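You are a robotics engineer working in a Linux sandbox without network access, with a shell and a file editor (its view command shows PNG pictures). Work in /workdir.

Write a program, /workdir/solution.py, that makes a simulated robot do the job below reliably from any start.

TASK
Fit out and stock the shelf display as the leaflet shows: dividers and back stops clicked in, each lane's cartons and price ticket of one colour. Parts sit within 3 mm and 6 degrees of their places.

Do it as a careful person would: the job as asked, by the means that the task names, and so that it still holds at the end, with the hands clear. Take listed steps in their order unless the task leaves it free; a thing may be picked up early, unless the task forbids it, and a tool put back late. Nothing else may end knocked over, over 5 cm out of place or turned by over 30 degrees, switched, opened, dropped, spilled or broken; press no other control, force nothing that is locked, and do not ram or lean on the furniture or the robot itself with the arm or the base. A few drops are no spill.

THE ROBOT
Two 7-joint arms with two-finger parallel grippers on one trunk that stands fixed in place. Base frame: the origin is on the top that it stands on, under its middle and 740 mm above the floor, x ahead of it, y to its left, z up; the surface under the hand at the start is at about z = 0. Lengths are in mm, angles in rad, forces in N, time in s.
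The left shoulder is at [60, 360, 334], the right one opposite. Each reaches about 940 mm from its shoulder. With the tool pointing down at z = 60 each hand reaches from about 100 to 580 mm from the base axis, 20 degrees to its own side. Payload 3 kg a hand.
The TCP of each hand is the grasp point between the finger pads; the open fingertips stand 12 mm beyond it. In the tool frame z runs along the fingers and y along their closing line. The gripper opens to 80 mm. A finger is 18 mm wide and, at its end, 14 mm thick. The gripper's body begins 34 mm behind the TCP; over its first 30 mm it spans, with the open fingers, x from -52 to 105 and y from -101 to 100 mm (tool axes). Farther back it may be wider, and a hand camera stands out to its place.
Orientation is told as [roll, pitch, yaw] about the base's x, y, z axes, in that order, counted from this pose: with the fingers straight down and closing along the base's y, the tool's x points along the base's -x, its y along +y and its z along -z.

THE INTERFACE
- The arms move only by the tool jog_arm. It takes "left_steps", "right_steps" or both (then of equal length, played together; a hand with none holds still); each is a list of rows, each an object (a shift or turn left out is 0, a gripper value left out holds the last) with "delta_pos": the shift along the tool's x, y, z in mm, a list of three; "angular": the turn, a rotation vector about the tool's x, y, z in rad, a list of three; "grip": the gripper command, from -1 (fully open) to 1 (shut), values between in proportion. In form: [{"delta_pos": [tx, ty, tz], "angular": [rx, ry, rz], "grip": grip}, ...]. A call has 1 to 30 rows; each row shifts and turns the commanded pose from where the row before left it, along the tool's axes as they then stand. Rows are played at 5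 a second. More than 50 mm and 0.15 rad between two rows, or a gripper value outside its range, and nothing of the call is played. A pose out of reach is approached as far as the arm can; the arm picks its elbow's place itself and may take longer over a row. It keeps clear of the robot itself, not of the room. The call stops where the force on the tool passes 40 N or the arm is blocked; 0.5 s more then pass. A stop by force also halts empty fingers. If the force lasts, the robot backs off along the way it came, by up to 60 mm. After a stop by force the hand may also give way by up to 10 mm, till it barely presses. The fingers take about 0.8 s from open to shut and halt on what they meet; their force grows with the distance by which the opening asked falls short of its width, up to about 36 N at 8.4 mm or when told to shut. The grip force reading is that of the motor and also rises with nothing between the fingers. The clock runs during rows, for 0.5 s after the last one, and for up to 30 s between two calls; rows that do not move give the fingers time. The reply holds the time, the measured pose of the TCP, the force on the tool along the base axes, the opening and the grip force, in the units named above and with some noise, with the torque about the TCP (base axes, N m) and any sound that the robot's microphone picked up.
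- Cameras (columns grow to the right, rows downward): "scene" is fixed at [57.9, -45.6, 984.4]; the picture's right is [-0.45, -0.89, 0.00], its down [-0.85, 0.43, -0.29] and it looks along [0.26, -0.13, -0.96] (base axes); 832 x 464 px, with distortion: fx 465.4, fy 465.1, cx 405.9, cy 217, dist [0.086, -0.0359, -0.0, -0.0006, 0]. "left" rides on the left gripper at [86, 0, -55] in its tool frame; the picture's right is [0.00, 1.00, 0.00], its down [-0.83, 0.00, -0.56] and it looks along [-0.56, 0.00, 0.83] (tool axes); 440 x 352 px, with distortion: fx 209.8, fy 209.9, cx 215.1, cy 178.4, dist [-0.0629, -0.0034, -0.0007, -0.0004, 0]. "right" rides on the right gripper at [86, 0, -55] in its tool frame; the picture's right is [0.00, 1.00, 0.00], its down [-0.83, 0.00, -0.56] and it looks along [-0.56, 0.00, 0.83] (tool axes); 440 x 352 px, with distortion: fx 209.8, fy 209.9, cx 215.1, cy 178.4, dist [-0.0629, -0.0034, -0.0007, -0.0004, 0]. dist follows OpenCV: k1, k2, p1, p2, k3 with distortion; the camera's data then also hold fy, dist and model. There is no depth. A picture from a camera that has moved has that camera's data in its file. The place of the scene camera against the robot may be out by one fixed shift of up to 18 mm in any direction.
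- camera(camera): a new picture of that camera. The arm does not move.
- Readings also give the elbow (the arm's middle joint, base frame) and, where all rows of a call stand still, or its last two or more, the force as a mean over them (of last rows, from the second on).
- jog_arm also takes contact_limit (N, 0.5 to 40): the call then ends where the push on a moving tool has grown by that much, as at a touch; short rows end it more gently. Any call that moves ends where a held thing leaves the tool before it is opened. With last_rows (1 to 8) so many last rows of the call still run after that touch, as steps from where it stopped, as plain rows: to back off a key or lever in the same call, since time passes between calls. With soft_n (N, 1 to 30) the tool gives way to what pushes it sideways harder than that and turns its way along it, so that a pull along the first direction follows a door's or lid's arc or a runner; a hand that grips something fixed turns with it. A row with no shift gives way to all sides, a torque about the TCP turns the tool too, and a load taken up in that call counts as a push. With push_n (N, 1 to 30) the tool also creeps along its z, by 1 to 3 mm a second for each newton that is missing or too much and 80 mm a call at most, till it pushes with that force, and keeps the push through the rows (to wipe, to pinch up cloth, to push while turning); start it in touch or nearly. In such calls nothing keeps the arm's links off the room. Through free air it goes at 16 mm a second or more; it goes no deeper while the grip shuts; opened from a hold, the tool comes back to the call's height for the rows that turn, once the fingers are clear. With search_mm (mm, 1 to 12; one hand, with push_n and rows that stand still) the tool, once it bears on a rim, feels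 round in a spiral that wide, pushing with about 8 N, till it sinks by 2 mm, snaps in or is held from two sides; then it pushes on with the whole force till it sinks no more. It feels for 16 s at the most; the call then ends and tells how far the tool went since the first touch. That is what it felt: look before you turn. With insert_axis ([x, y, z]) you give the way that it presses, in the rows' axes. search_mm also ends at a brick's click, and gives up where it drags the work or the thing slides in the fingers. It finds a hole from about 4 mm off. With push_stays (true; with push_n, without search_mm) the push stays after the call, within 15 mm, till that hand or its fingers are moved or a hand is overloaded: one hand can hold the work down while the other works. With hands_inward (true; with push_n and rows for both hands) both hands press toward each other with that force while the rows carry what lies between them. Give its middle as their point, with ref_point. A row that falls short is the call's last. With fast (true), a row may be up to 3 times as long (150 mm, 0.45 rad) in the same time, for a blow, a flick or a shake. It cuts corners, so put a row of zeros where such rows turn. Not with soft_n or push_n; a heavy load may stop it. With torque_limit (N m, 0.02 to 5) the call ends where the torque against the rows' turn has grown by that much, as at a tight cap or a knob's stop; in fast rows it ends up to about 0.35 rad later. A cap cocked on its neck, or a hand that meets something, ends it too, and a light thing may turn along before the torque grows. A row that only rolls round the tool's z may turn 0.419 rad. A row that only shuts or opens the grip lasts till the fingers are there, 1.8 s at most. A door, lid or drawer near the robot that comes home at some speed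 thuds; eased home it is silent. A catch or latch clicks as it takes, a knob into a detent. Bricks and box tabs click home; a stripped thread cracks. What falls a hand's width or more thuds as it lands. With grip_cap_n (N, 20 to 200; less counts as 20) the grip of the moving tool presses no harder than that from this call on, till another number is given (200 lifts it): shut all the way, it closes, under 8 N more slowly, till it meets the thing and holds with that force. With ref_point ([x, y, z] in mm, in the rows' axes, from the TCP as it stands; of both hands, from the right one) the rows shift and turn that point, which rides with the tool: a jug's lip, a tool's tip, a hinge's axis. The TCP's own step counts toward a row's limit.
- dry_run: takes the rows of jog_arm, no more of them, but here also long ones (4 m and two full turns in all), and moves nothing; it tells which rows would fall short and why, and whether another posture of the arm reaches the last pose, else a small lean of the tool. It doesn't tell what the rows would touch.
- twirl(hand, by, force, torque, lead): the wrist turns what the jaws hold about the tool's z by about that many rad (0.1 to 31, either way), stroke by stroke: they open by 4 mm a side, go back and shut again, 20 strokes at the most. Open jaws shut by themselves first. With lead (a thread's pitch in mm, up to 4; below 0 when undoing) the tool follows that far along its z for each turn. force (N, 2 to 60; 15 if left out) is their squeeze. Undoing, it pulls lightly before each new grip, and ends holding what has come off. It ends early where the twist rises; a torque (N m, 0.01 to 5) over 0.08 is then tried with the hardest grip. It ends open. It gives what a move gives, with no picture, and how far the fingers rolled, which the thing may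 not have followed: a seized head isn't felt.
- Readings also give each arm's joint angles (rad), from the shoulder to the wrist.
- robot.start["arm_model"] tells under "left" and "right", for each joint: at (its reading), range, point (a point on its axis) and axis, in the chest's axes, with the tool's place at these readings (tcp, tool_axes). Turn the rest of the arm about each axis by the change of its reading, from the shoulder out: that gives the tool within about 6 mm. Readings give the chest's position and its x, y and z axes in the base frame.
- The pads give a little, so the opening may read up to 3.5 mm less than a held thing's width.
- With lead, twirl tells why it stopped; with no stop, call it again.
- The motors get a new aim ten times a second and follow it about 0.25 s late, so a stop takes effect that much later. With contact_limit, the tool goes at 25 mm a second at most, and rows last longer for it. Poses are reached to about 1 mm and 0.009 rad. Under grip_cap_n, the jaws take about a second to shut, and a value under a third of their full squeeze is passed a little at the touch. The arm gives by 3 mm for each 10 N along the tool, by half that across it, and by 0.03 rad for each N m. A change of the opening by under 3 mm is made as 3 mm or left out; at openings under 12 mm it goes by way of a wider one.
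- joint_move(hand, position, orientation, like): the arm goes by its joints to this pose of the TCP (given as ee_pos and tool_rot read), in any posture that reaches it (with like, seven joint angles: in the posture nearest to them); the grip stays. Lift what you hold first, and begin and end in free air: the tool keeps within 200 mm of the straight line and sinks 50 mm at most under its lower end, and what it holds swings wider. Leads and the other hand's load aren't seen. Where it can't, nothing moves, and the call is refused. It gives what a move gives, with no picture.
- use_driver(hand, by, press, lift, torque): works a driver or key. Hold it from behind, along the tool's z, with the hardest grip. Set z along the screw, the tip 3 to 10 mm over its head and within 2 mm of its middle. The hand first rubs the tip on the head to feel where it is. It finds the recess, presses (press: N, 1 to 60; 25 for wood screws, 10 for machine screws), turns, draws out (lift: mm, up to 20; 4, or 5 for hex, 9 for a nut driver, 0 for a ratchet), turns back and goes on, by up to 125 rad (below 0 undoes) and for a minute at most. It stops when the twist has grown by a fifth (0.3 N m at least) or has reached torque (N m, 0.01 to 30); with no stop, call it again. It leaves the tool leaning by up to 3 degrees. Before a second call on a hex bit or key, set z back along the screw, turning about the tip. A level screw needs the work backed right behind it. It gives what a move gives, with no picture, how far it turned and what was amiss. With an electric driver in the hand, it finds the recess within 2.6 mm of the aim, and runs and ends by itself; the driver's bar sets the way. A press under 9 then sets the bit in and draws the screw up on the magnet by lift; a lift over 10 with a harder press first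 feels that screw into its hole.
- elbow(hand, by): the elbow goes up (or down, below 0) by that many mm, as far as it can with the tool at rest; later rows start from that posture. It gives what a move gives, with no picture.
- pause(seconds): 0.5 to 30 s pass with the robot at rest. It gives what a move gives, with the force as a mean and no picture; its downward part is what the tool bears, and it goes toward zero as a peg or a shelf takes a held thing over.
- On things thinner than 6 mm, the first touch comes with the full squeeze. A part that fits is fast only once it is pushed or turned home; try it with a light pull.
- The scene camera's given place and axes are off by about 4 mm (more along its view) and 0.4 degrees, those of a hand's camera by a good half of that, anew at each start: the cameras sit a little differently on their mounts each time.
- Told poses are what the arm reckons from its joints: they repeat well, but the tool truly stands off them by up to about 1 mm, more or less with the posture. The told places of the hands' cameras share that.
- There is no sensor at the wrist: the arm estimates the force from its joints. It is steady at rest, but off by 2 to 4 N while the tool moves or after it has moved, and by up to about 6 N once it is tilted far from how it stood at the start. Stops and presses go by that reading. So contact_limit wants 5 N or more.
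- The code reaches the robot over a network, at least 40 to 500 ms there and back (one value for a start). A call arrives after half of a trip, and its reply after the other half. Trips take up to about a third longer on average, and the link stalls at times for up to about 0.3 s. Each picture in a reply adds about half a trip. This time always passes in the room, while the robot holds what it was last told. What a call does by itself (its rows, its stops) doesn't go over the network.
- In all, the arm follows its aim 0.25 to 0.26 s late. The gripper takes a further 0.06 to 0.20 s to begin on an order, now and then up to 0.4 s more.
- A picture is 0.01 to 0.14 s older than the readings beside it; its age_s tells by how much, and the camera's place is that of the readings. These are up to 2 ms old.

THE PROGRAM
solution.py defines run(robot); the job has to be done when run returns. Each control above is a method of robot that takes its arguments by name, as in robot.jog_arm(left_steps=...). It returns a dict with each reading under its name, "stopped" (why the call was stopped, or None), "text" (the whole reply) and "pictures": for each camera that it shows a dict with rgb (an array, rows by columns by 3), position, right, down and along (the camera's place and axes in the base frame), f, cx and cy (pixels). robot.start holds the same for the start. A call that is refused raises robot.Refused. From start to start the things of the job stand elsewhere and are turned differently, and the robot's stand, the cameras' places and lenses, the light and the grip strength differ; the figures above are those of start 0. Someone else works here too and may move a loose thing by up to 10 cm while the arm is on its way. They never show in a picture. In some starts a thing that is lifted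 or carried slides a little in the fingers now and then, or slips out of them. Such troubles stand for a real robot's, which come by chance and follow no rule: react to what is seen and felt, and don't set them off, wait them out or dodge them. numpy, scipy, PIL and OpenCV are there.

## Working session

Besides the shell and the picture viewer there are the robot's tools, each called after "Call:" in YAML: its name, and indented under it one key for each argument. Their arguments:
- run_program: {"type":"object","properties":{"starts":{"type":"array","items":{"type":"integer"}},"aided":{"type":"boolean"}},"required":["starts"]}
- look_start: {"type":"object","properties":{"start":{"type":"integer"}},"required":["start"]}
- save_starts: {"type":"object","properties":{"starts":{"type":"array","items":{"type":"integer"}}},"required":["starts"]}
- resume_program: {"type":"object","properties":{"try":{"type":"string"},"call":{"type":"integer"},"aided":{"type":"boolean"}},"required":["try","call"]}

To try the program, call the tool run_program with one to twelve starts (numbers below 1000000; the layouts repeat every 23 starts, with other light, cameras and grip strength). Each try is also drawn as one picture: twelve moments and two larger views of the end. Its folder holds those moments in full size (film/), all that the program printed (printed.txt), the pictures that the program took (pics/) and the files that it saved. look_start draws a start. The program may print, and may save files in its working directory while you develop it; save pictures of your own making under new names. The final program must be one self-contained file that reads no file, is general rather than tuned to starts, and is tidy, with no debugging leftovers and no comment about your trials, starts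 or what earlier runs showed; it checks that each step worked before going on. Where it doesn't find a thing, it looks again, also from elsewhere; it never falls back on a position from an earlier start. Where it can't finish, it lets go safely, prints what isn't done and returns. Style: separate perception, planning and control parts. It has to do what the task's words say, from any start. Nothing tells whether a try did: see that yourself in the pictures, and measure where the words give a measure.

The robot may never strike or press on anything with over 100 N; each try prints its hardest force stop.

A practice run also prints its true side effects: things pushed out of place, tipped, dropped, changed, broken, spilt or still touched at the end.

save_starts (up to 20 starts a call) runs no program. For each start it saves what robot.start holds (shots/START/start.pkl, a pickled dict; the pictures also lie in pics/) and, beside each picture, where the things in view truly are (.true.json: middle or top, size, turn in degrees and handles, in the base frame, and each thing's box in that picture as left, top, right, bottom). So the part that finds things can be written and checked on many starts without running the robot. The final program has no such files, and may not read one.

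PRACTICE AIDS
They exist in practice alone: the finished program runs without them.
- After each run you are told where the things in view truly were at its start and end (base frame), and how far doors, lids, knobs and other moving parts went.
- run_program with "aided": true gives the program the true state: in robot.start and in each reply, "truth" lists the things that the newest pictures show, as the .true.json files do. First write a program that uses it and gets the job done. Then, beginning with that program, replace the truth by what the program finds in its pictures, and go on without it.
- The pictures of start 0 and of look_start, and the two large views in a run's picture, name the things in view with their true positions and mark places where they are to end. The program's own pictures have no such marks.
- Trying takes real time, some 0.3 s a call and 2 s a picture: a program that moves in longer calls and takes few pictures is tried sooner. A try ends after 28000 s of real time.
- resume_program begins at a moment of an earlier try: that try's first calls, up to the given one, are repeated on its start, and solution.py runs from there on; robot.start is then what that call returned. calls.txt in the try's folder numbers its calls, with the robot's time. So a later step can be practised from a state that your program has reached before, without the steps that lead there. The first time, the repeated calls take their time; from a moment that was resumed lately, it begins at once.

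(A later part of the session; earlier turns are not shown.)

View /tmp/v.png

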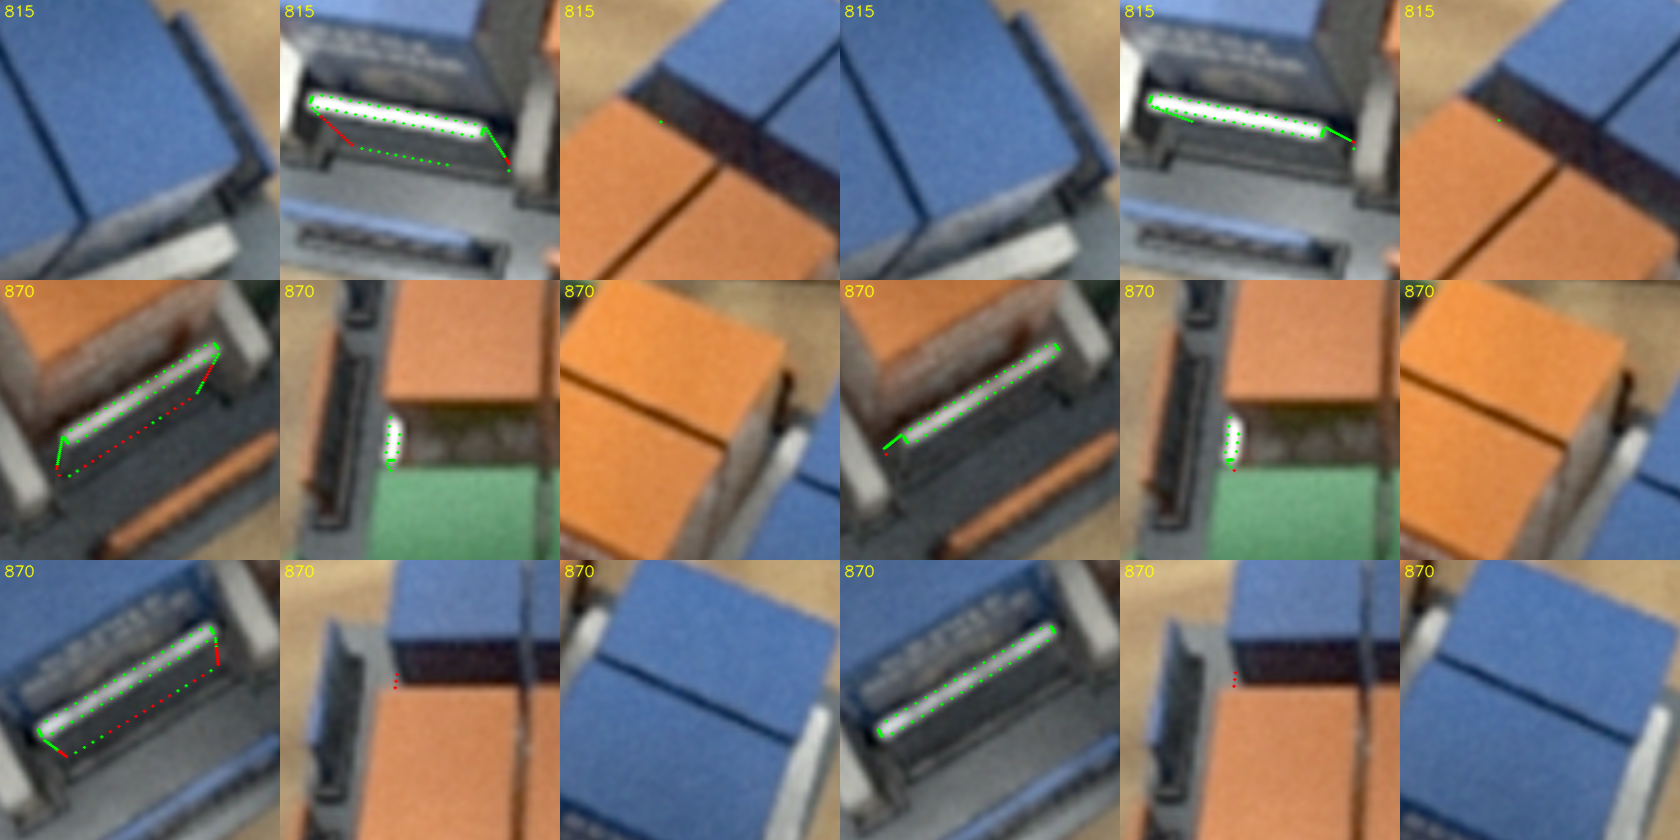

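```bash
cd /workdir; grep -n "def cameras_round" -B14 -A10 src/f_motion.py; cat > /tmp/e.py <<'E'
exec(open('dev/sub.py').read())
sub('c_edges.py','''    match: float
    seen: int

''','''    match: float
    seen: int

    def beats(self, other, lead):
        """Whether it matches better by this lead, and not merely by hiding edges."""
        return self.seen >= ENOUGH_EDGES and self.match * min(self.seen / max(other.seen, 1), 1) >= other.match + lead

''','''PROFILE_STEP = 0.5
''','''PROFILE_STEP = 0.5
ENOUGH_EDGES = 30
''')
sub('e_zwatch.py','''ENOUGH_EDGES = 30
''','',
'''    def locate(self, part, views, doubt, free=False, lean=0.0):
        """Fits a part near its known pose; only a `free` fit changes its height and its tilt."""
        kind, where, others = part.kind, part.pose @ pose(turn=rot_x(lean)), self.place.things([part])
''','''    def locate(self, part, views, doubt, free=False, turned=np.eye(4)):
        """Fits a part near its known pose; only a `free` fit changes its height and its tilt."""
        kind, where, others = part.kind, part.pose @ turned, self.place.things([part])
''',
'''        near = self.locate(part, views, doubt)
        leans = (0.0, -0.2, 0.2) if part.kind in (FENCE, TICKET) and is_upright(part.pose) else (0.0,)
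        far = [self.locate(part, views, 2.5 if lean else 5.0, True, lean) for lean in leans]
        far = [one for one in far if one.is_above(near.match + 0.15) and self.place.could_rest(part, one.pose)]
''','''        kind, near = part.kind, self.locate(part, views, doubt)
        ends = [np.eye(4)] + [kind.upside_down] * (kind is TICKET and not is_upright(part.pose))
        leans = (0.0, -0.22, 0.22) if kind in (FENCE, TICKET) else (0.0,)
        far = [self.locate(part, views, 2.5 if lean else 5.0, True, end @ pose(turn=rot_x(lean)))
               for end in ends for lean in leans]
        lead = 0.0 if differ(kind, part.pose, self.place.settled(kind, part.pose), 3.0, 0.25) else 0.15
        far = [one for one in far if one.beats(near, lead) and self.place.could_rest(part, one.pose)]
''',
'''        def fitted(guess, direction, shift, turn):''','''        def fitted(guess, direction, *doubts):''',
'''            doubts = (shift, turn, 0.9, 0.8, 0.012, 0.012)
            return fit(part.edges, part.kind.boxes, guess, [view], doubts, moves, others, tcp)

        still = fitted(where, unit(np.cross(y, apply(where, part.kind.middle) - view.eye)), 1.5, 0.02)
''','''            return fit(part.edges, part.kind.boxes, guess, [view], (*doubts, 0.8, 0.012, 0.012), moves, others, tcp)

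        across, down = unit(np.cross(y, apply(where, part.kind.middle) - view.eye)), unit(y * y[2] - Z)
        still = fitted(where, across, 1.5, 0.02, 0.9)
''',
'''        down = unit(y * y[2] - Z)
        slid = [fitted(shifted(where, by * down), down, 4.0, 0.15) for by in (3, 10, 17)]
        slid = [one for one in slid if one.match > still.match + lead
                and one.seen >= max(ENOUGH_EDGES, still.seen * still.match / one.match)
''','''        slid = [fitted(shifted(where, by * down), down, 4.0, 0.15, 0.9) for by in (3, 10, 17)]
        slid.append(fitted(where, across, 3.0, 0.25, 1.5))
        slid = [one for one in slid if one.match > still.match + lead and one.beats(still, 0.0)
''',
'''        """Notes a part where it is seen; a carton that stands well within an open seat counts as seated."""
        place = self.place
        if part.seat and not has_strayed(part.kind, part.pose, where, part.kind.clicks):
            return
        settled = place.settled(part.kind, where)
        place.note(part, where if differ(part.kind, where, settled, 1.8, 0.06) else settled)
        for seat in place.open_seats(SEATS):
            home = place.base @ seat.pose
            if part.kind is CARTON and part in place.candidates(seat) and not differ(CARTON, home, where, 1.8, 0.06):
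''','''        """Notes a part where it is seen; one that needs no click and stands well within an open seat counts as seated."""
        place, kind = self.place, part.kind
        if part.seat and not has_strayed(kind, part.pose, where, kind.clicks):
            return
        settled = place.settled(kind, where)
        place.note(part, where if differ(kind, where, settled, 1.8, 0.06) else settled)
        for seat in [] if kind.clicks else place.open_seats(SEATS):
            home = place.base @ seat.pose
            if part in place.candidates(seat) and not differ(kind, home, where, 2.6 if kind.rim else 1.8, 0.06):
''',
'''            found += [self.locate(Part(kind, colour, where), views, 4.0, free=True)
                      for where in tumbled_poses(masked, kind, colour, spot, place.solid())]
''','''            found += [self.review(Part(kind, colour, where), views) if kind is TICKET else
                      self.locate(Part(kind, colour, where), views, 4.0, free=True)
                      for where in tumbled_poses(masked, kind, colour, spot, place.solid())]
''')
sub('g_grasps.py','''TAKING_PLAY = 2.5  # the least room between an open finger and a part that is to be taken
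''','''TAKING_PLAY, LEAST_PLAY = 2.5, 1.2  # between an open finger and a part: to take it, and at the very least
''',
'''def pinches(kind,''','''def pinching_tool(tip, closing, along):
    return pose(np.array(tip) - FINGER_REACH * along, np.column_stack([np.cross(closing, along), closing, along]))


def pinches(kind,''',
'''        along = rot_of(lean * axis) @ toward
        axes = np.column_stack([np.cross(closing, along), closing, along])
        tool = pose(np.array(tip) - FINGER_REACH * along, axes)
''','''        tool = pinching_tool(tip, closing, rot_of(lean * axis) @ toward)
''',
'''def rough_grasps(part):
    """Grasps that go by how a part happens to lie; they serve to get it out of a tight spot."""
    kind, down, found = part.kind, -part.pose[2, :3], []
    points = np.vstack([kind.skin[0], *kind.boxes.corners()]) - kind.middle
    for axis, width in zip(np.eye(3), kind.size):
        if width < FULL_OPENING - 10 and abs(axis @ down) < 0.85:
            toward = unit(down - (axis @ down) * axis)
            across = np.cross(axis, toward)
            bottom, reach = (points @ toward).max(), (points @ across).max()
            for share in both_ways(0, 0.4, 0.8):
                top = (points @ toward)[np.abs(points @ across - share * reach) < 9].min(initial=bottom)
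                depths = {min(top + depth, bottom - floor - TIP_ROOM) for depth in (6, 11, 17, 26) for floor in (0, BOARD)}
                tips = [kind.middle + depth * toward + share * reach * across for depth in depths]
                found += pinches(kind, axis, width, tips, both_ways(0, 20, 40, 55), 1 + abs(share), toward, firm=False)
    return found + (skew_grasps(kind) if kind is CARTON and is_upright(part.pose) else [])
''','''def rough_grasps(kind, where, around, play=TAKING_PLAY):
    """Grasps that go by how a part happens to lie, some as deep as the fingers get; they free it from a tight spot."""
    def deepest(top, lean):
        along, fingers, depth = rot_of(np.radians(lean) * axis) @ toward, finger_boxes(width + 2 * play), 0.0
        for more in 13 / 2 ** np.arange(6):
            tool = pinching_tool(top + (depth + more) * toward + TIP_ROOM * down, axis, along)
            depth += more * (fingers.at(tool).gap(around) > 0)
        return depth

    down, around, found = -where[2, :3], around.at(inverse(where)), []
    around = around[around.distance(kind.middle) < kind.size.max() / 2 + 60]
    points = np.vstack([kind.skin[0], *kind.boxes.corners()]) - kind.middle
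    for axis, width in zip(np.eye(3), kind.size):
        if width < FULL_OPENING - 10 and abs(axis @ down) < 0.85:
            toward = unit(down - (axis @ down) * axis)
            across = np.cross(axis, toward)
            for share, lean in itertools.product(both_ways(0, 0.3, 0.6, 0.9), both_ways(0, 12, 25, 40, 55)):
                aside = share * (points @ across).max()
                level = (points @ toward)[np.abs(points @ across - aside) < 9].min(initial=(points @ toward).max())
                top = kind.middle + level * toward + aside * across
                tips = [top + depth * toward for depth in np.unique(np.minimum((7, 14, 26), deepest(top, lean))) if depth]
                found += pinches(kind, axis, width, tips, [lean], 1 + abs(share), toward, firm=False)
    return found + (skew_grasps(kind) if kind is CARTON and is_upright(where) else [])
''',
'''        self.finger_room = functools.cache(self._finger_room)
''','''        self.play = LEAST_PLAY if self.board is BASE and where is part.pose and part in place.parts else TAKING_PLAY
        self.finger_room = functools.cache(self._finger_room)
''',
'''    def _finger_room(self, grasp):''','''    def rough_grasps(self, most=160):
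        """A fair choice of the rough grasps for which the hand has room here."""
        found = [grasp for grasp in rough_grasps(self.part.kind, self.where, self.snug, self.play) if self.fits(grasp, True)]
        return [found[k] for k in np.random.default_rng(0).permutation(len(found))[:most]]

    def fits(self, grasp, taking):
        return (grasp.firm or not self.seat) and self.finger_room(grasp)[0] >= grasp.span + 2 * self.play * taking

    def _finger_room(self, grasp):''',
'''(1.6, 0), (1.2, 0)):''','''(1.6, 0), (LEAST_PLAY, 0)):''','''nudges = play < 1.5''','''nudges = play == LEAST_PLAY''',
'''        opening, tightness = self.finger_room(grasp) if grasp.firm or not self.seat else (0.0, np.inf)
        if opening < grasp.span + 2 * TAKING_PLAY * taking:
            return np.inf
        return tightness + self.postures(hand, grasp)[1].min(initial=np.inf) + OUT_OF_REACH_COST * self.failures[hand]
''','''        if not self.fits(grasp, taking):
            return np.inf
        tightness = self.finger_room(grasp)[1]
        return tightness + self.postures(hand, grasp)[1].min(initial=np.inf) + OUT_OF_REACH_COST * self.failures[hand]
''')
sub('g_tasks.py','more=rough_grasps(part))','more=source.rough_grasps())',
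'''rough_grasps(replace(part, pose=place.settled(part.kind, part.pose)))''','''rough_grasps(part.kind, part.kind.rest_of(part.pose), place.room()[:1])''')
sub('g_routes.py','''more = [] if best or is_upright(part.pose) else rough_grasps(part)''','''more = [] if best or is_upright(part.pose) else source.rough_grasps()''')
E
python3 /tmp/e.py; cat > /tmp/a.py <<'E'
exec(open('dev/load.py').read()); exec(open('dev/why.py').read())
def show(c):
    if not c: return print(None)
    print(c.source.part.name,P(c.target.where),'seat' if c.target.seat else '',bool(c.handover),round(c.cost,1),[(a.hand,a.opening,apply(a.grasp.tool,(0,0,12)).round(),a.grasp.tool[:3,2].round(2),round(np.degrees(np.arccos(-a.tools[-1][2,2])))) for a in (c.take,c.leave)])
for s,c,pt in ((23,853,None),(23,937,None),(24,875,None),(26,815,None),(26,847,None),(26,870,None)):
    R=Run((38,s)); W=R.place(c-1); V=[R.view(k) for k in R.calls(c-14,c)[-3:]]
    l=[x for x in R.trace if x.strip().startswith(str(c)) and 'UPDATE' in x][0]; pt=np.array(l.split('[')[1].strip('] ').split(),float)
    t=time.time(); Watch(W).update(V,pt); print(s,c,[(p.name,D(inverse(W.base)@p.pose)) for p in W.riders(BASE) if not p.seat],W.lost,round(time.time()-t))
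    seats=[x for st in STEPS for x in [W.open_seats(st)] if x][0]
    t=time.time(); show(next_carry(W,seats) or rescue(W,seats)); print(round(time.time()-t))
E
python3 /tmp/a.py
```

```text
134-
135-
136-def posture_cost(hand, joints):
137-    """Low for an upright elbow, far from joint limits and from stretched or singular postures."""
138-    agility = np.linalg.svd(jacobian(hand, link_frames(hand, joints)), compute_uv=False)[:, -1]
139-    return (0.25 * joints[:, 2] ** 2 + 0.12 * joints[:, 4] ** 2 + 0.1 * joints[:, 0] ** 2
140-            + 3 * np.exp(-limit_margin(joints) / 0.12) + 4 * np.exp(-agility / 0.07))
141-
142-
143-def camera_pose(eye, heading, tilt):
144-    """A camera that looks down, tilted toward a heading, with the fingers on that side."""
145-    return pose(eye, rot_z(heading) @ rot_y(-tilt) @ np.array([[0.0, 1, 0], [1, 0, 0], [0, 0, -1]]))
146-
147-
148:def cameras_round(point, distance, heading):
149-    """Camera poses that show a point clear of the fingers, those that face it along the heading first."""
150-    for stretch, swing in ((1, 0), (1.15, 0.8), (1.15, -0.8), (1.45, 0)):
151-        for turn, tilt in itertools.product((0, 0.35, -0.35, 0.7, -0.7), (0.55, 0.35, 0.8)):
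152-            back = rot_z(heading + turn) @ rot_y(-tilt + 0.1) @ Z
153-            yield camera_pose(point + stretch * distance * back, heading + turn + swing, tilt)
23 853 [('blue ticket', array([-65.97, -90.92,  15.22, -67.32,   0.85,  -1.11]))] [] 44
blue ticket [ 458.8 -192.4    1.4   92.4   67.3]  False 3.5 [('right', 51.2, array([0., 1., 6.]), array([0., 1., 0.]), 23), ('right', 51.2, array([0., 1., 6.]), array([0., 1., 0.]), 23)]
0
23 937 [('blue ticket', array([-65.85, -89.52,  12.44, -57.38,   0.5 ,  -0.03]))] [] 17
None
8
24 875 [('orange ticket', array([   0.9 ,  -84.86,    9.33,    0.21,   -9.22, -179.13]))] [] 18
orange ticket [352.3 -64.1   7.   -1.6   0. ] seat False 5.7 [('right', 50.4, array([ 0.,  4., 22.]), array([ 0.  , -0.24, -0.97]), 8), ('right', 51.2, array([ 0.,  4., 22.]), array([ 0.  , -0.24, -0.97]), 14)]
1
26 815 [] [] 15Traceback (most recent call last):
  File "/tmp/a.py", line 9, in <module>
    seats=[x for st in STEPS for x in [W.open_seats(st)] if x][0]
          ~~~~~~~~~~~~~~~~~~~~~~~~~~~~~~~~~~~~~~~~~~~~~~~~~~~~^^^
IndexError: list index out of range
```

```bash
cd /workdir; cat > /tmp/e.py <<'E'
exec(open('dev/sub.py').read())
sub('g_tasks.py','''    What has fallen onto the base is taken off it first."""
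    for part in place.riders(BASE):
        if not is_upright(part.pose) and (carry := carry_away(place, part)):
            return carry
''','''    What has fallen onto the base is taken off it first, even if its neighbours have to come out for that."""
    for part in (part for part in place.riders(BASE) if not is_upright(part.pose)):
        beside = [other for other in place.parts if other.seat and other.kind is part.kind and not part.kind.clicks]
        if carry := carry_away(place, part) or clearing_carry(place, part, [part.middle()], carry_away, beside):
            return carry
''',
'''    """A carry that puts a part down in the open as it is, well away from these points."""
    source, spots = Station(place, part, part.pose), bench_stations(place, part, part.pose, 4, points)
''','''    """A carry that puts a part down in the open as it is, well away from these points; a thin one goes into a clip."""
    source, clips = Station(place, part, part.pose), clip_stations(place, part) if is_upright(part.pose) else []
    spots = clips + bench_stations(place, part, part.pose, 4, points, UNSTEADY_COST * bool(clips))
''',
'''def clearing_carry(place, part, points, plan):
    """A carry that takes a loose part away from these points, so that a plan for another part can be found."""''',
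'''def clearing_carry(place, part, points, plan, seated=()):
    """A carry that takes a loose part, or one of `seated`, away from these points, so that there is a plan for a part."""''',
'''    near = sorted((other for other in place.parts if other is not part and other.is_loose() and distance(other) < 190),
                  key=distance)
''','''    loose = [other for other in place.parts if other is not part and other.is_loose() and distance(other) < 190]
    near = sorted(loose, key=distance) + sorted((other for other in seated if distance(other) < 110), key=distance)
''',
'''        culprits = (other for other in near if plan(place.without([other]), part))
        for other in itertools.chain(culprits, near):
''','''        culprits = (other for other in near if plan(place.without([other]), part))
        accomplices = (other for other in near if not plan(place.without(set(near) - {other}), part))
        for other in itertools.chain(culprits, accomplices, near[:len(loose)]):
''')
sub('g_routes.py','''def resting_stations(place, part):''','''def clip_stations(place, part):
    """The holders' free clips that a part fits into."""
    poses = [where @ stand @ like for board, where in place.boards.items() for held, stand in board.stands
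             if held.size[:2].min() == part.kind.size[:2].min() for like in part.kind.likenesses]
    return [Station(place, part, where, 1.0, rim=CLIP_HEIGHT) for where in poses if is_vacant(place, part, where)]


def resting_stations(place, part):''',
'''    clips = [Station(place, part, where @ stand @ like, 1.0, rim=CLIP_HEIGHT) for board, where in place.boards.items()
             for held, stand in board.stands if held.size[:2].min() == kind.size[:2].min() for like in kind.likenesses]
''','',
'''for station in clips + slots + on_edge if is_vacant(place, part, station.where)
                    and''','''for station in clip_stations(place, part) + slots + on_edge
                    if is_vacant(place, part, station.where)
                    and''')
sub('e_zwatch.py','2.5 if lean else 5.0, True','2.5 if lean else 7.0, True')
sub('l_job.py','''        self.headings = itertools.cycle(np.add.outer((0.0, 0.7, -0.7), (0.0, 2.1, -2.1)))
''','''        self.turns = itertools.cycle((0.0, 0.6, -0.6))
''','''                self.attempt(self.look_again, place.base[:3, 3])
''','''                self.attempt(self.look_again, place.base[:3, 3], 0.0)
''','''                    self.look_again(point)
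''','''                    self.look_again(point, next(self.turns))
''','''    def look_again(self, point):
        """Looks at a spot from three sides, new ones each time, and over the whole bench if a part is missing there."""
        views = self.arms.look_round(point, 290, next(self.headings))
''','''    def look_again(self, point, turn):
        """Looks at a spot from three sides, and over the whole bench if a part is missing there."""
        views = self.arms.look_round(point, 290, yaw_of(self.place.base) + turn + SIDES)
''','''SWEEPS = np''','''SIDES = QUARTER + np.array([0.75, -0.75, np.pi])  # headings in the base's frame: twice at its front, once at its back
SWEEPS = np''')
E
python3 /tmp/e.py; sed -i "s/before=lambda s,p:(_state(),note('LOOK AGAIN'/before=lambda s,p,*a:(_state(),note('LOOK AGAIN'/" dev/trace.py; grep -n "look_again" dev/*.py | cut -c1-150; cat dev/drop.py
cat > /tmp/a.py <<'E'
exec(open('dev/load.py').read()); exec(open('dev/why.py').read())
def show(c):
    if not c: return print(None)
    print(c.source.part.name,P(c.target.where),'seat' if c.target.seat else '',bool(c.handover),round(c.cost,1),[(a.hand,a.opening,apply(a.grasp.tool,(0,0,12)).round(),a.grasp.tool[:3,2].round(2),round(np.degrees(np.arccos(-a.tools[-1][2,2])))) for a in (c.take,c.leave)])
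for s,c,pt in ((23,937,None),(24,875,None),(26,847,None),(26,870,None)):
    R=Run((38,s)); W=R.place(c-1); V=[R.view(k) for k in R.calls(c-14,c)[-3:]]
    l=[x for x in R.trace if x.strip().startswith(str(c)) and 'UPDATE' in x][0]; pt=np.array(l.split('[')[1].strip('] ').split(),float)
    t=time.time(); Watch(W).update(V,pt); print(s,c,[(p.name,D(inverse(W.base)@p.pose)) for p in W.riders(BASE) if not p.seat],W.lost,round(time.time()-t))
    for _ in range(6):
        seats=([x for st in STEPS[:-1] for x in [W.open_seats(st)] if x]+[[]])[0]
        if not seats: break
        t=time.time(); k=next_carry(W,seats) or rescue(W,seats); print(round(time.time()-t),end=' '); show(k)
        if not k: break
        p=k.source.part; W.note(p,W.settled(p.kind,k.target.where),k.target.seat); p.moves+=1
E
python3 /tmp/a.py
```

```text
dev/trace.py:40:_wrap(Job,'look_again',before=lambda s,p,*a:(_state(),note('LOOK AGAIN',p.round(),[q.name for q in s.place.lost])))

# ---- development: lets parts fall on purpose, to practise the recovery ----
_DR=dict(rng=None,mode=None,done=set()); _CAP[0]=45
_ODDS={'carton':.35,'back stop':.3,'divider':.15,'fence':.25,'ticket':.25}
def _slip(arms):
    rig=arms.rig; hand=arms.hold.hand; _DR['mode']=None
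    note('DROP',arms.hold.part.name,_P(rig.tool(hand)@arms.hold.pose))
    rig.set_fingers(hand,rig.opening(hand)+8); rig.set_fingers(hand,0)
def _plan_drop(s):
    if _DR['rng'] is None: _DR['rng']=np.random.default_rng(int(_J[0].rig.robot.start['pictures']['left']['rgb'].sum())+_SEED)
    r=_DR['rng']; p=s.arms.hold.part; _DR['mode']=None
    if p not in _DR['done'] and r.random()<_ODDS.get(p.kind.name,0):
        u=r.random(); _DR['mode']=['up',r.uniform(.1,1)] if u<.6 else ['hop',r.integers(1,4)]
    _DR['done'].add(p)
_SEED=0
_wrap(Handler,'_lift',before=_plan_drop)
def _drop_up(s,*a):
    m=_DR['mode']; h=s.arms.hold
    if m and m[0]=='up' and h and h.hand in s.way_down:
        aim=s.rig.aim[h.hand]; ch=spaced([aim]+[t for t in s.way_down[h.hand][::-1] if t[2,3]>aim[2,3]+2],5)
        s.rig.jog(h.hand,*ch[1:max(int(m[1]*len(ch)),2)]); _slip(s.arms)
_wrap(Handler,'withdraw',before=_drop_up)
def _drop_hop(s,m_,r,hand,*a):
    m=_DR['mode']
    if m and m[0]=='hop' and s.hold and s.hold.hand==hand:
        m[1]-=1
        if m[1]<=0: _slip(s)
_wrap(Arms,'_hop',after=_drop_hop)
23 937 [('blue ticket', array([-65.85, -89.52,  12.44, -57.38,   0.5 ,  -0.03]))] [] 18
7 orange ticket [ 263.  -400.1    8.   -89.6    0. ]  False 5.9 [('right', 50.4, array([ 0.,  0., 16.]), array([ 0.  , -0.5 , -0.87]), 30), ('right', 62, array([ 0.,  0., 16.]), array([ 0.  , -0.5 , -0.87]), 30)]
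2 blue ticket [ 432.4 -193.7    1.4  -86.5   57.4]  False 4.0 [('left', np.float64(62.0), array([ 0.,  1., 10.]), array([ 0.  ,  0.94, -0.35]), 12), ('left', np.float64(62.0), array([ 0.,  1., 10.]), array([ 0.  ,  0.94, -0.35]), 12)]
16 blue ticket [ 445.  -313.     1.5  180.    90. ]  False 15.8 [('left', 62, array([0., 1., 6.]), array([0., 1., 0.]), 0), ('left', 62, array([0., 1., 6.]), array([0., 1., 0.]), 0)]
1 blue ticket [314.6 -78.9   7.    3.8   0. ] seat True 8.8 [('left', 62, array([0., 1., 6.]), array([0., 1., 0.]), 0), ('right', 62, array([ 0.,  0., 22.]), array([ 0.  , -0.07, -1.  ]), 4)]
1 orange ticket [248.8 -83.3   7.    3.8   0. ] seat False 4.3 [('right', 62, array([ 0.,  0., 16.]), array([ 0.  , -0.64, -0.77]), 40), ('right', 50.4, array([ 0.,  0., 16.]), array([ 0.  , -0.64, -0.77]), 40)]
24 875 [('orange ticket', array([   0.94,  -84.84,    9.33,    0.29,   -9.15, -179.15]))] [] 16
1 orange ticket [352.3 -64.1   7.   -1.6   0. ] seat False 5.7 [('right', 50.4, array([ 0.,  4., 22.]), array([ 0.  , -0.24, -0.97]), 8), ('right', 51.2, array([ 0.,  4., 22.]), array([ 0.  , -0.24, -0.97]), 14)]
26 847 [] [] 24
26 870 [('fence', array([-65.97, -61.19,   7.  ,   0.  ,   0.  ,  -0.11]))] [] 19
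0 fence [228.2 -90.6   7.  -19.2   0. ] seat False 6.1 [('left', 47.2, array([ 0., -5., 30.]), array([ 0.  ,  0.5 , -0.87]), 30), ('left', 51.0, array([ 0., -5., 30.]), array([ 0.  ,  0.5 , -0.87]), 30)]
```

```bash
cd /workdir; cat > dev/acc.py <<'E'
exec(open('/workdir/dev/load.py').read())
import collections
def acc(run):
    S=pickle.load(open(rundir(run)+'/shots.pkl','rb')); base=None; last={}
    for x in S:
        T=x['truth'] or []
        b=[t for t in T if 'base' in t['name'] or 'shelf' in t['name']]
        if b: base=flat_pose(*b[0]['centre'][:2],np.radians(b[0]['yaw']))
        if base is None: continue
        for t in T:
            ks=[k for k,v in TN.items() if v in t['name']]
            if ks and not 'tray' in t['name'] and not 'rack' in t['name']:
                k=KINDS[ks[0]]
                c=[(np.linalg.norm(e),SEATS.index(s),e,f) for f in (0,1) for s in SEATS if s.kind is k for e in [apply(inverse(base@[np.eye(4),HALF_TURN][f]),t['centre'])-apply(s.pose,k.middle)]]
                d,i,e,f=min(c,key=lambda c:c[0])
                if d<9 and abs(e[2])<2.5: last[i]=(e,(t['yaw']-np.degrees(yaw_of(base))+90)%180-90,t['tilt'])
    return last
if __name__=='__main__':
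    A=collections.defaultdict(list)
    for r in sys.argv[1:]:
      for d in sorted(glob.glob(f'/workdir/runs/{int(r):03d}_*')):
        s=int(d.split('start')[1]); L=acc((int(r),s))
        print(r,s,len(L),[(SEATS[i].kind.name,i,e.round(1).tolist(),round(y),t) for i,(e,y,t) in sorted(L.items()) if np.linalg.norm(e)>2.0 or abs(y)>3.5 or t>3])
        for i,(e,y,t) in L.items(): A[SEATS[i].kind.name,SEATS[i].pose[1,3]].append([*e,y,t])
    for k,v in A.items(): print(k[0],k[1],len(v),np.mean(v,0),np.std(v,0))
E
python3 - <<'E'
import pickle
S=pickle.load(open('/workdir/runs/038_start25/shots.pkl','rb'))
for t in S[-1]['truth'][:16]: print({k:v for k,v in t.items() if k in('name','centre','yaw','tilt')})
E
python3 dev/acc.py 32 38
```

```text
{'name': 'display base', 'centre': [304.0, -140.0, 14.0], 'yaw': -90.0, 'tilt': 0}
{'name': 'front fence', 'centre': [240.0, -75.0, 26.0], 'yaw': -90.0, 'tilt': 0}
{'name': 'price ticket', 'centre': [216.0, -74.0, 22.0], 'yaw': 90.0, 'tilt': 0}
{'name': 'descaler carton', 'centre': [265.0, -74.0, 47.0], 'yaw': 91.0, 'tilt': 0}
{'name': 'descaler carton', 'centre': [301.0, -75.0, 47.0], 'yaw': 90.0, 'tilt': 0}
{'name': 'front fence', 'centre': [240.0, -207.0, 26.0], 'yaw': 90.0, 'tilt': 0}
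{'name': 'price ticket', 'centre': [216.0, -141.0, 22.0], 'yaw': 90.0, 'tilt': 0}
{'name': 'drain cleaner carton', 'centre': [264.0, -141.0, 47.0], 'yaw': -90.0, 'tilt': 0}
{'name': 'drain cleaner carton', 'centre': [301.0, -140.0, 47.0], 'yaw': 90.0, 'tilt': 0}
{'name': 'front fence', 'centre': [240.0, -140.0, 26.0], 'yaw': 90.0, 'tilt': 0}
{'name': 'price ticket', 'centre': [216.0, -207.0, 22.0], 'yaw': 90.0, 'tilt': 0}
{'name': 'cistern block carton', 'centre': [302.0, -206.0, 47.0], 'yaw': 90.0, 'tilt': 0}
{'name': 'cistern block carton', 'centre': [265.0, -206.0, 47.0], 'yaw': -89.0, 'tilt': 0}
{'name': 'display header', 'centre': [390.0, -140.0, 70.0], 'yaw': -90.0, 'tilt': 0}
{'name': 'lane divider', 'centre': [304.0, -41.0, 32.0], 'yaw': -90.0, 'tilt': 0}
{'name': 'lane divider', 'centre': [304.0, -107.0, 32.0], 'yaw': -90.0, 'tilt': 0}
32 12 3 [('divider', 1, [-0.3, -0.2, 2.0], 0, 1)]
32 14 16 []
32 15 16 [('carton', 10, [2.0, 0.5, 0.0], 0, 0), ('header', 19, [1.0, 2.0, 0.5], 0, 3)]
32 16 16 []
32 19 15 [('carton', 14, [2.0, 0.5, 0.0], 1, 0)]
32 20 18 []
32 21 14 [('carton', 10, [-0.1, 2.0, 0.0], 0, 0)]
32 5 10 [('fence', 8, [-0.7, -0.8, 0.0], -1, 180), ('fence', 9, [0.2, -0.0, 0.0], -1, 180), ('carton', 13, [-0.7, 1.1, 0.0], 0, 180)]
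32 7 15 [('carton', 15, [-2.0, -1.5, 0.0], 0, 0)]
32 8 17 []
38 23 16 [('fence', 7, [-1.5, 1.6, 0.0], 0, 6), ('carton', 14, [0.3, -2.2, 0.0], 0, 0)]
38 24 15 [('ticket', 18, [1.8, 7.0, 0.0], 0, 0), ('header', 19, [-0.1, 2.1, 0.5], 0, 3)]
38 25 15 []
38 26 17 [('fence', 7, [0.8, 1.4, 0.0], 0, 5), ('header', 19, [0.4, 1.9, 0.5], 0, 3)]
38 29 17 [('carton', 12, [-2.0, 0.5, 0.0], 1, 0)]
38 32 17 []
38 34 15 [('header', 19, [0.0, 2.0, 0.5], 0, 3)]
38 36 15 [('carton', 15, [-0.3, 2.6, 0.0], 0, 0)]
38 40 16 []
38 45 15 []
divider 0.0 56 [ 0.07 -0.05  0.05 -0.07  0.05] [0.3  0.44 0.29 0.26 0.23]
fence -64.0 56 [ 0.07 -0.02  0.    0.    6.62] [ 0.6   0.49  0.    0.38 33.38]
carton -2.5 57 [0.16 0.06 0.   0.12 0.  ] [0.7  0.74 0.   0.42 0.  ]
carton -39.5 56 [-0.04  0.03  0.    0.09  3.21] [ 0.67  0.94  0.    0.61 23.84]
ticket -88.0 53 [0.21 0.04 0.   0.04 0.  ] [0.67 1.09 0.   0.43 0.  ]
header 86.0 18 [0.18 0.33 0.5  0.   0.67] [0.45 0.96 0.   0.   1.25]
back stop 34.0 2 [-0.38  0.36  0.    0.5   0.  ] [0.24 0.29 0.   0.5  0.  ]
```

```bash
cd /workdir; cat > dev/tops.py <<'E'
exec(open('/workdir/dev/load.py').read())
import re
k=int(sys.argv[1]); out=[]
runs=[(int(r),int(d.split('start')[1])) for r in sys.argv[2:] for d in sorted(glob.glob(f'/workdir/runs/{int(r):03d}_*'))][k::2]
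for run in runs:
    R=Run(run)
    for l in R.trace:
        m=re.match(r'\s*(\d+)\s+\S+\s+UPDATE 3 \[.* 0\.\]',l)
        if not m: continue
        c=int(m[1]); W=R.place(c); V=[R.view(k) for k in R.calls(c-30,c)[-3:]]; w=Watch(W)
        if w.locate_board(BASE,V,8.) is None: continue
        T=[t for v in V for t in (v.truth or [])]
        for p in W.parts:
            if p.seat and p.kind in (FENCE,TICKET,HEADER,CARTON):
                f=w.review(p,V); g=w.locate(p,V,4.0); top=2*p.kind.middle
                t=min([t for t in T if TN[p.kind.name] in t['name'] and np.linalg.norm(t['centre']-p.middle())<15] or [None],key=lambda t:0)
                out.append((run,c,p.kind.name,SEATS.index(p.seat),apply(inverse(p.pose)@f.pose,top)-top,apply(inverse(p.pose)@g.pose,top)-top,f.match,f.seen,g.match,t and t['tilt'],has_strayed(p.kind,p.pose,f.pose)))
pickle.dump(out,open(f'/tmp/tops{k}.pkl','wb'))
E
time (python3 dev/tops.py 0 38 32 & python3 dev/tops.py 1 38 32; wait); cat > /tmp/b2.py <<'E'
import pickle,numpy as np
np.set_printoptions(precision=1,suppress=True)
D=sum((pickle.load(open(f'/tmp/tops{k}.pkl','rb')) for k in (0,1)),[])
for kind in('fence','ticket','header','carton'):
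    d=[x for x in D if x[2]==kind and x[7]>=30]; ok=[x for x in d if not x[9]]
    print(kind,len([x for x in D if x[2]==kind]),len(d),np.std([x[4] for x in ok],0).round(2).tolist(),np.std([x[5] for x in ok],0).round(2).tolist(),np.percentile([x[6] for x in ok],(1,10,50)).round(2).tolist())
    for x in d:
        if (x[9] or 0)>1 or np.linalg.norm(x[4][:2])>2.2 or np.linalg.norm(x[5][:2])>2.2 or x[10]: print('  ',*x[:2],x[3],x[4],x[5],round(x[6],2),x[7],round(x[8],2),x[9],x[10])
E
python3 /tmp/b2.py
```

```text
fence 289 289 [0.33, 0.34, 0.0] [0.38, 0.37, 0.0] [0.66, 0.7, 0.78]
   (38, 23) 946 7 [ 0.3 -2.1  0. ] [ 0.8 -2.6  0. ] 0.63 85 0.69 6 False
   (38, 23) 998 7 [-0.  -2.1  0. ] [-0.1 -2.6  0. ] 0.69 125 0.74 6 False
   (38, 23) 1024 7 [-0.5 -2.4  0. ] [-0.5 -2.6  0. ] 0.87 73 0.88 6 False
   (32, 5) 801 8 [-0.4  0.2  0. ] [-0.4  0.2  0. ] 0.77 242 0.77 180 False
   (32, 5) 801 9 [0.2 0.3 0. ] [0.3 0.3 0. ] 0.78 247 0.78 180 False
   (32, 5) 963 8 [-0.4  0.2  0. ] [-0.4  0.2  0. ] 0.74 242 0.73 180 False
   (32, 5) 963 9 [0.3 0.3 0. ] [0.3 0.4 0. ] 0.76 247 0.76 180 False
ticket 120 120 [0.28, 0.45, 0.0] [0.55, 0.54, 0.0] [0.36, 0.42, 0.52]
header 23 23 [0.27, 0.35, 0.0] [0.29, 0.36, 0.0] [0.66, 0.67, 0.71]
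   (38, 34) 943 19 [ 0.5  5.2 -0.6] [-0.1  4.8  0. ] 0.72 409 0.55 3 False
   (32, 15) 1119 19 [ 0.3  4.9 -0.4] [0.1 4.3 0. ] 0.72 463 0.48 3 False
   (38, 24) 934 19 [1.  4.9 0.7] [0.9 4.8 0. ] 0.64 349 0.59 3 False
   (38, 24) 951 19 [0.9 4.7 1.3] [1.2 4.8 0. ] 0.74 372 0.59 3 False
   (38, 26) 815 19 [0.3 5.5 0.1] [1.4 5.5 0. ] 0.62 429 0.47 3 False
   (38, 26) 870 19 [ 0.3  5.7 -0.5] [0.2 5.1 0. ] 0.72 384 0.54 3 False
   (38, 26) 938 19 [ 0.5  5.5 -0.1] [1.5 5.5 0. ] 0.62 429 0.49 3 False
carton 422 422 [0.46, 0.61, 0.0] [0.51, 0.75, 0.0] [0.47, 0.52, 0.59]
   (38, 40) 781 12 [ 0.5 -0.2  0. ] [0.5 3.4 0. ] 0.51 276 0.53 0 False
   (32, 15) 1119 11 [-0.6 -1.   0. ] [-0.9 -2.3  0. ] 0.53 319 0.55 0 False
   (32, 21) 934 12 [0.3 1.2 0. ] [ 0.3 -3.   0. ] 0.57 274 0.57 0 False
   (38, 24) 727 15 [-0.3  2.1  0. ] [-0.3  2.3  0. ] 0.61 347 0.61 0 False
   (38, 24) 934 15 [-0.1  2.1  0. ] [-0.1  2.4  0. ] 0.57 349 0.57 0 False
   (38, 24) 951 15 [-0.4  1.9  0. ] [-0.4  2.2  0. ] 0.55 280 0.56 0 False
   (38, 26) 621 12 [-0.2  0.5  0. ] [-0.3 -2.7  0. ] 0.55 279 0.56 0 False
   (38, 36) 626 15 [0.3 2.1 0. ] [0.3 2.3 0. ] 0.44 292 0.45 0 False
   (38, 36) 765 15 [0.5 2.  0. ] [0.5 2.4 0. ] 0.54 343 0.56 0 False
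   (38, 36) 809 15 [0.4 2.1 0. ] [0.4 2.3 0. ] 0.58 344 0.59 0 False
   (32, 16) 859 12 [ 0.  -0.3  0. ] [ 0.  -2.8  0. ] 0.62 281 0.6 0 False
real	8m48.569s
user	17m0.613s
sys	0m6.207s
```

```bash
cd /workdir; cat > /tmp/e.py <<'E'
exec(open('dev/sub.py').read())
sub('e_zwatch.py','''def has_strayed(kind, home, where, is_rough=False):
    """Whether a part that is seen at this pose has left its place; one that stands straight in its socket is right."""
    return differ(kind, home, where, 4.2 if kind.rim or is_rough else 2.7, 0.14 if is_rough else 0.095)
''','''def has_strayed(kind, home, where, is_rough):
    """Whether a part that is seen at this pose has left its place, or leans in it."""
    return differ(kind, home, where, *((4.2, 0.14) if is_rough or kind.clicks else (STRAYING[kind], 0.09)))
''','''FREE_STANDING = [''','''STRAYING = {FENCE: 1.8, TICKET: 2.0, CARTON: 2.3, HEADER: 4.2}  # a leaning part seems shifted as far as its top is
FREE_STANDING = [''',
'''                self._accept(part, found.pose)
''','''                self._accept(part, found.pose, not is_near(part.middle(), point) or found.seen < 2 * ENOUGH_EDGES)
''','''    def _accept(self, part, where):''','''    def _accept(self, part, where, is_rough=False):''','has_strayed(kind, part.pose, where, kind.clicks)','has_strayed(kind, part.pose, where, is_rough)',
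'not differ(kind, home, where, 2.6 if kind.rim else 1.8, 0.06)','not differ(kind, home, where, 0.8 * STRAYING[kind], 0.06)')
E
python3 /tmp/e.py; sed -i 's/has_strayed(p.kind,p.pose,f.pose)/has_strayed(p.kind,p.pose,f.pose,False)/' dev/tops.py
cat > /tmp/t.py <<'E'
exec(open('/workdir/dev/heldset.py').read().split("if __name")[0])
k=int(sys.argv[1]); H=[h for h in pickle.load(open(f'/workdir/dev/held{k}.pkl','rb')) if h['kind']=='ticket']; R=None; out=[]
NEW=dict(TICKET.edges); OLD={c:block_outline((48,3,30),c) for c in LANE_COLOURS}
for h in H:
    if R is None or R.id!=h['run']: R=Run(h['run']); R.id=h['run']
    c=h['calls'][0]; v=R.view(c); W=R.place(c); row=[]
    pre=[int(l.split()[0]) for l in R.trace if re.match(r'\s*\d+\s+\S+\s+locate[35] \w+ ticket',l) and int(l.split()[0])<c]; pre=sorted(set(pre))[-2:]; V=[R.view(x) for x in pre]
    p=[p for p in W.parts if p.kind is TICKET and p.colour==h['col']][0]
    T=[t for u in V for t in u.truth if 'ticket' in t['name'] and np.linalg.norm(t['centre']-p.middle())<15]
    for E in (OLD,NEW):
        TICKET.edges=E
        w=v.tool@Watch(W.without([p])).locate_held(p,h['held'],v,.18); e=h['truth']['centre']-apply(w,TICKET.middle)
        f=Watch(W).locate(p,V,3.); g=[Watch(W).locate(p,[u],5.) for u in V]
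        e2=f.pose[:3,:3].T@(T[0]['centre']-apply(f.pose,TICKET.middle)) if T else np.zeros(3)
        row.append([np.linalg.norm(e[:2]),abs(e[2]),abs(P(w)[4]-h['truth']['tilt']),abs(e2[0]),abs(e2[1]),f.match,min([x.match for x in g if x.seen>=30] or [1])])
    row=np.array(row); out.append(row)
    if (row[:,:5]>(2,3,3.5,2.2,2.2)).any() or row[1,6]<.4: print(h['run'],c,h['col'],h['truth']['tilt'],row[0].round(1),row[1].round(1))
print(np.mean(out,0))
E
time (python3 /tmp/t.py 0 & python3 /tmp/t.py 1; wait)
```

```text
(25, 7) 893 orange 13 [1.1 0.  0.8 0.4 4.3 0.5 0.4] [0.6 0.2 1.3 1.5 4.4 0.4 0.4]
(28, 13) 2289 green 9 [0.6 1.6 3.8 0.7 1.3 0.6 0.6] [0.9 0.7 0.  0.7 1.3 0.5 0.5]
(28, 16) 1685 green 14 [2.  0.1 3.9 0.3 1.6 0.6 0.5] [ 0.9  0.3 13.5  0.2  2.2  0.6  0.6]
(28, 16) 1758 green 15 [0.6 0.8 0.  1.1 3.8 0.4 0.4] [0.5 1.2 0.1 0.2 0.2 0.3 0.3]
(28, 16) 2546 green 1 [2.  1.5 6.5 0.6 3.6 0.5 0.2] [ 3.   1.1 10.6  0.5  3.6  0.4  0.2]
(38, 24) 850 orange 4 [1.7 1.  0.1 0.1 0.7 0.6 0.5] [2.3 0.8 2.9 0.1 0.9 0.7 0.7]
[[0.71 0.47 0.53 0.46 0.69 0.67 0.65]
 [0.76 0.47 0.75 0.44 0.63 0.67 0.64]]
(25, 11) 799 orange 9 [1.  0.3 5.  0.1 0.3 0.6 0.6] [0.3 0.1 8.8 0.3 1.8 0.7 0.7]
(25, 8) 751 blue 0 [1.5 3.2 0.4 0.1 0.1 0.7 0.7] [1.1 3.2 0.4 0.  0.3 0.7 0.6]
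(25, 8) 824 orange 13 [0.  0.1 0.2 0.2 1.8 0.5 0.5] [0.2 0.4 0.4 0.1 1.9 0.4 0.4]
(32, 15) 780 green 31 [2.3 1.8 3.3 1.  1.2 0.7 0.7] [2.3 1.6 3.1 0.7 0.7 0.5 0.5]
(32, 15) 819 orange 20 [1.1 1.6 0.1 0.7 0.5 0.6 0.5] [2.2 1.1 1.3 0.7 0.5 0.6 0.5]
(32, 21) 911 orange 1 [0.2 3.5 0.8 0.9 0.3 0.6 0.6] [0.2 3.5 0.9 0.5 0.4 0.6 0.5]
(38, 29) 758 orange 20 [1.  3.2 0.1 0.5 0.  0.6 0.6] [0.9 3.2 0.  0.5 0.3 0.6 0.6]
[[0.74 0.56 0.51 0.47 0.46 0.67 0.64]
 [0.8  0.58 0.6  0.47 0.5  0.68 0.64]]
real	1m3.638s
user	1m59.774s
sys	0m2.064s
```

```bash
cd /workdir; cat > /tmp/t.py <<'E'
exec(open('/workdir/dev/heldset.py').read().split("if __name")[0])
H=[h for k in (0,1) for h in pickle.load(open(f'/workdir/dev/held{k}.pkl','rb')) if h['kind']=='ticket' and (h['run'],h['calls'][0]) in (((28,16),1685),((38,24),850),((25,11),799),((28,16),2546))]; ims=[]
_f=fit
def fit(*a,**kw):
    r=_f(*a,**kw); fits.append(r); return r
for h in H:
    R=Run(h['run']); c=h['calls'][0]; v=R.view(c); W=R.place(c); fits=[]
    p=[p for p in W.parts if p.kind is TICKET and p.colour==h['col']][0]
    Watch(W.without([p])).locate_held(p,h['held'],v,.18)
    print(h['run'],h['truth']['tilt'],[(round(f.match,2),f.seen,P(f.pose)[4],(h['truth']['centre']-apply(f.pose,TICKET.middle)).round(1).tolist()) for f in fits[:2]+fits[4:]])
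    for f in fits[:2]+fits[4:]: ims.append(cropat(v,apply(fits[0].pose,p.kind.middle),r=62,sc=4,trs=[Traces(v,p.edges.at(f.pose),p.kind.boxes.at(f.pose),3)],text=round(f.match,2))[100:400])
save(ims,3)
E
python3 /tmp/t.py | sed 's/np.float64//g'
```

```text
(25, 11) 9 [((0.57), 118, (0.2), [0.2, 0.2, -0.1]), ((0.66), 118, (2.1), [0.7, 0.1, -0.2]), ((0.67), 118, (2.9), [0.6, 0.1, -0.2])]
(28, 16) 14 [((0.6), 134, (0.5), [0.0, 0.9, 0.3]), ((0.59), 135, (0.3), [0.0, 0.7, 0.3]), ((0.63), 133, (3.2), [0.3, 1.6, 0.3])]
(28, 16) 1 [((0.1), 164, (1.6), [-2.4, 0.5, -2.8]), ((0.28), 169, (12.6), [-0.0, 0.3, -4.2]), ((0.31), 137, (11.6), [-3.0, 0.6, -1.1])]
(38, 24) 4 [((0.67), 147, (1.1), [0.3, -2.3, -0.8]), ((0.76), 147, (4.3), [0.3, -2.4, 0.2]), ((0.77), 147, (3.2), [0.3, -2.0, -0.7])]
```

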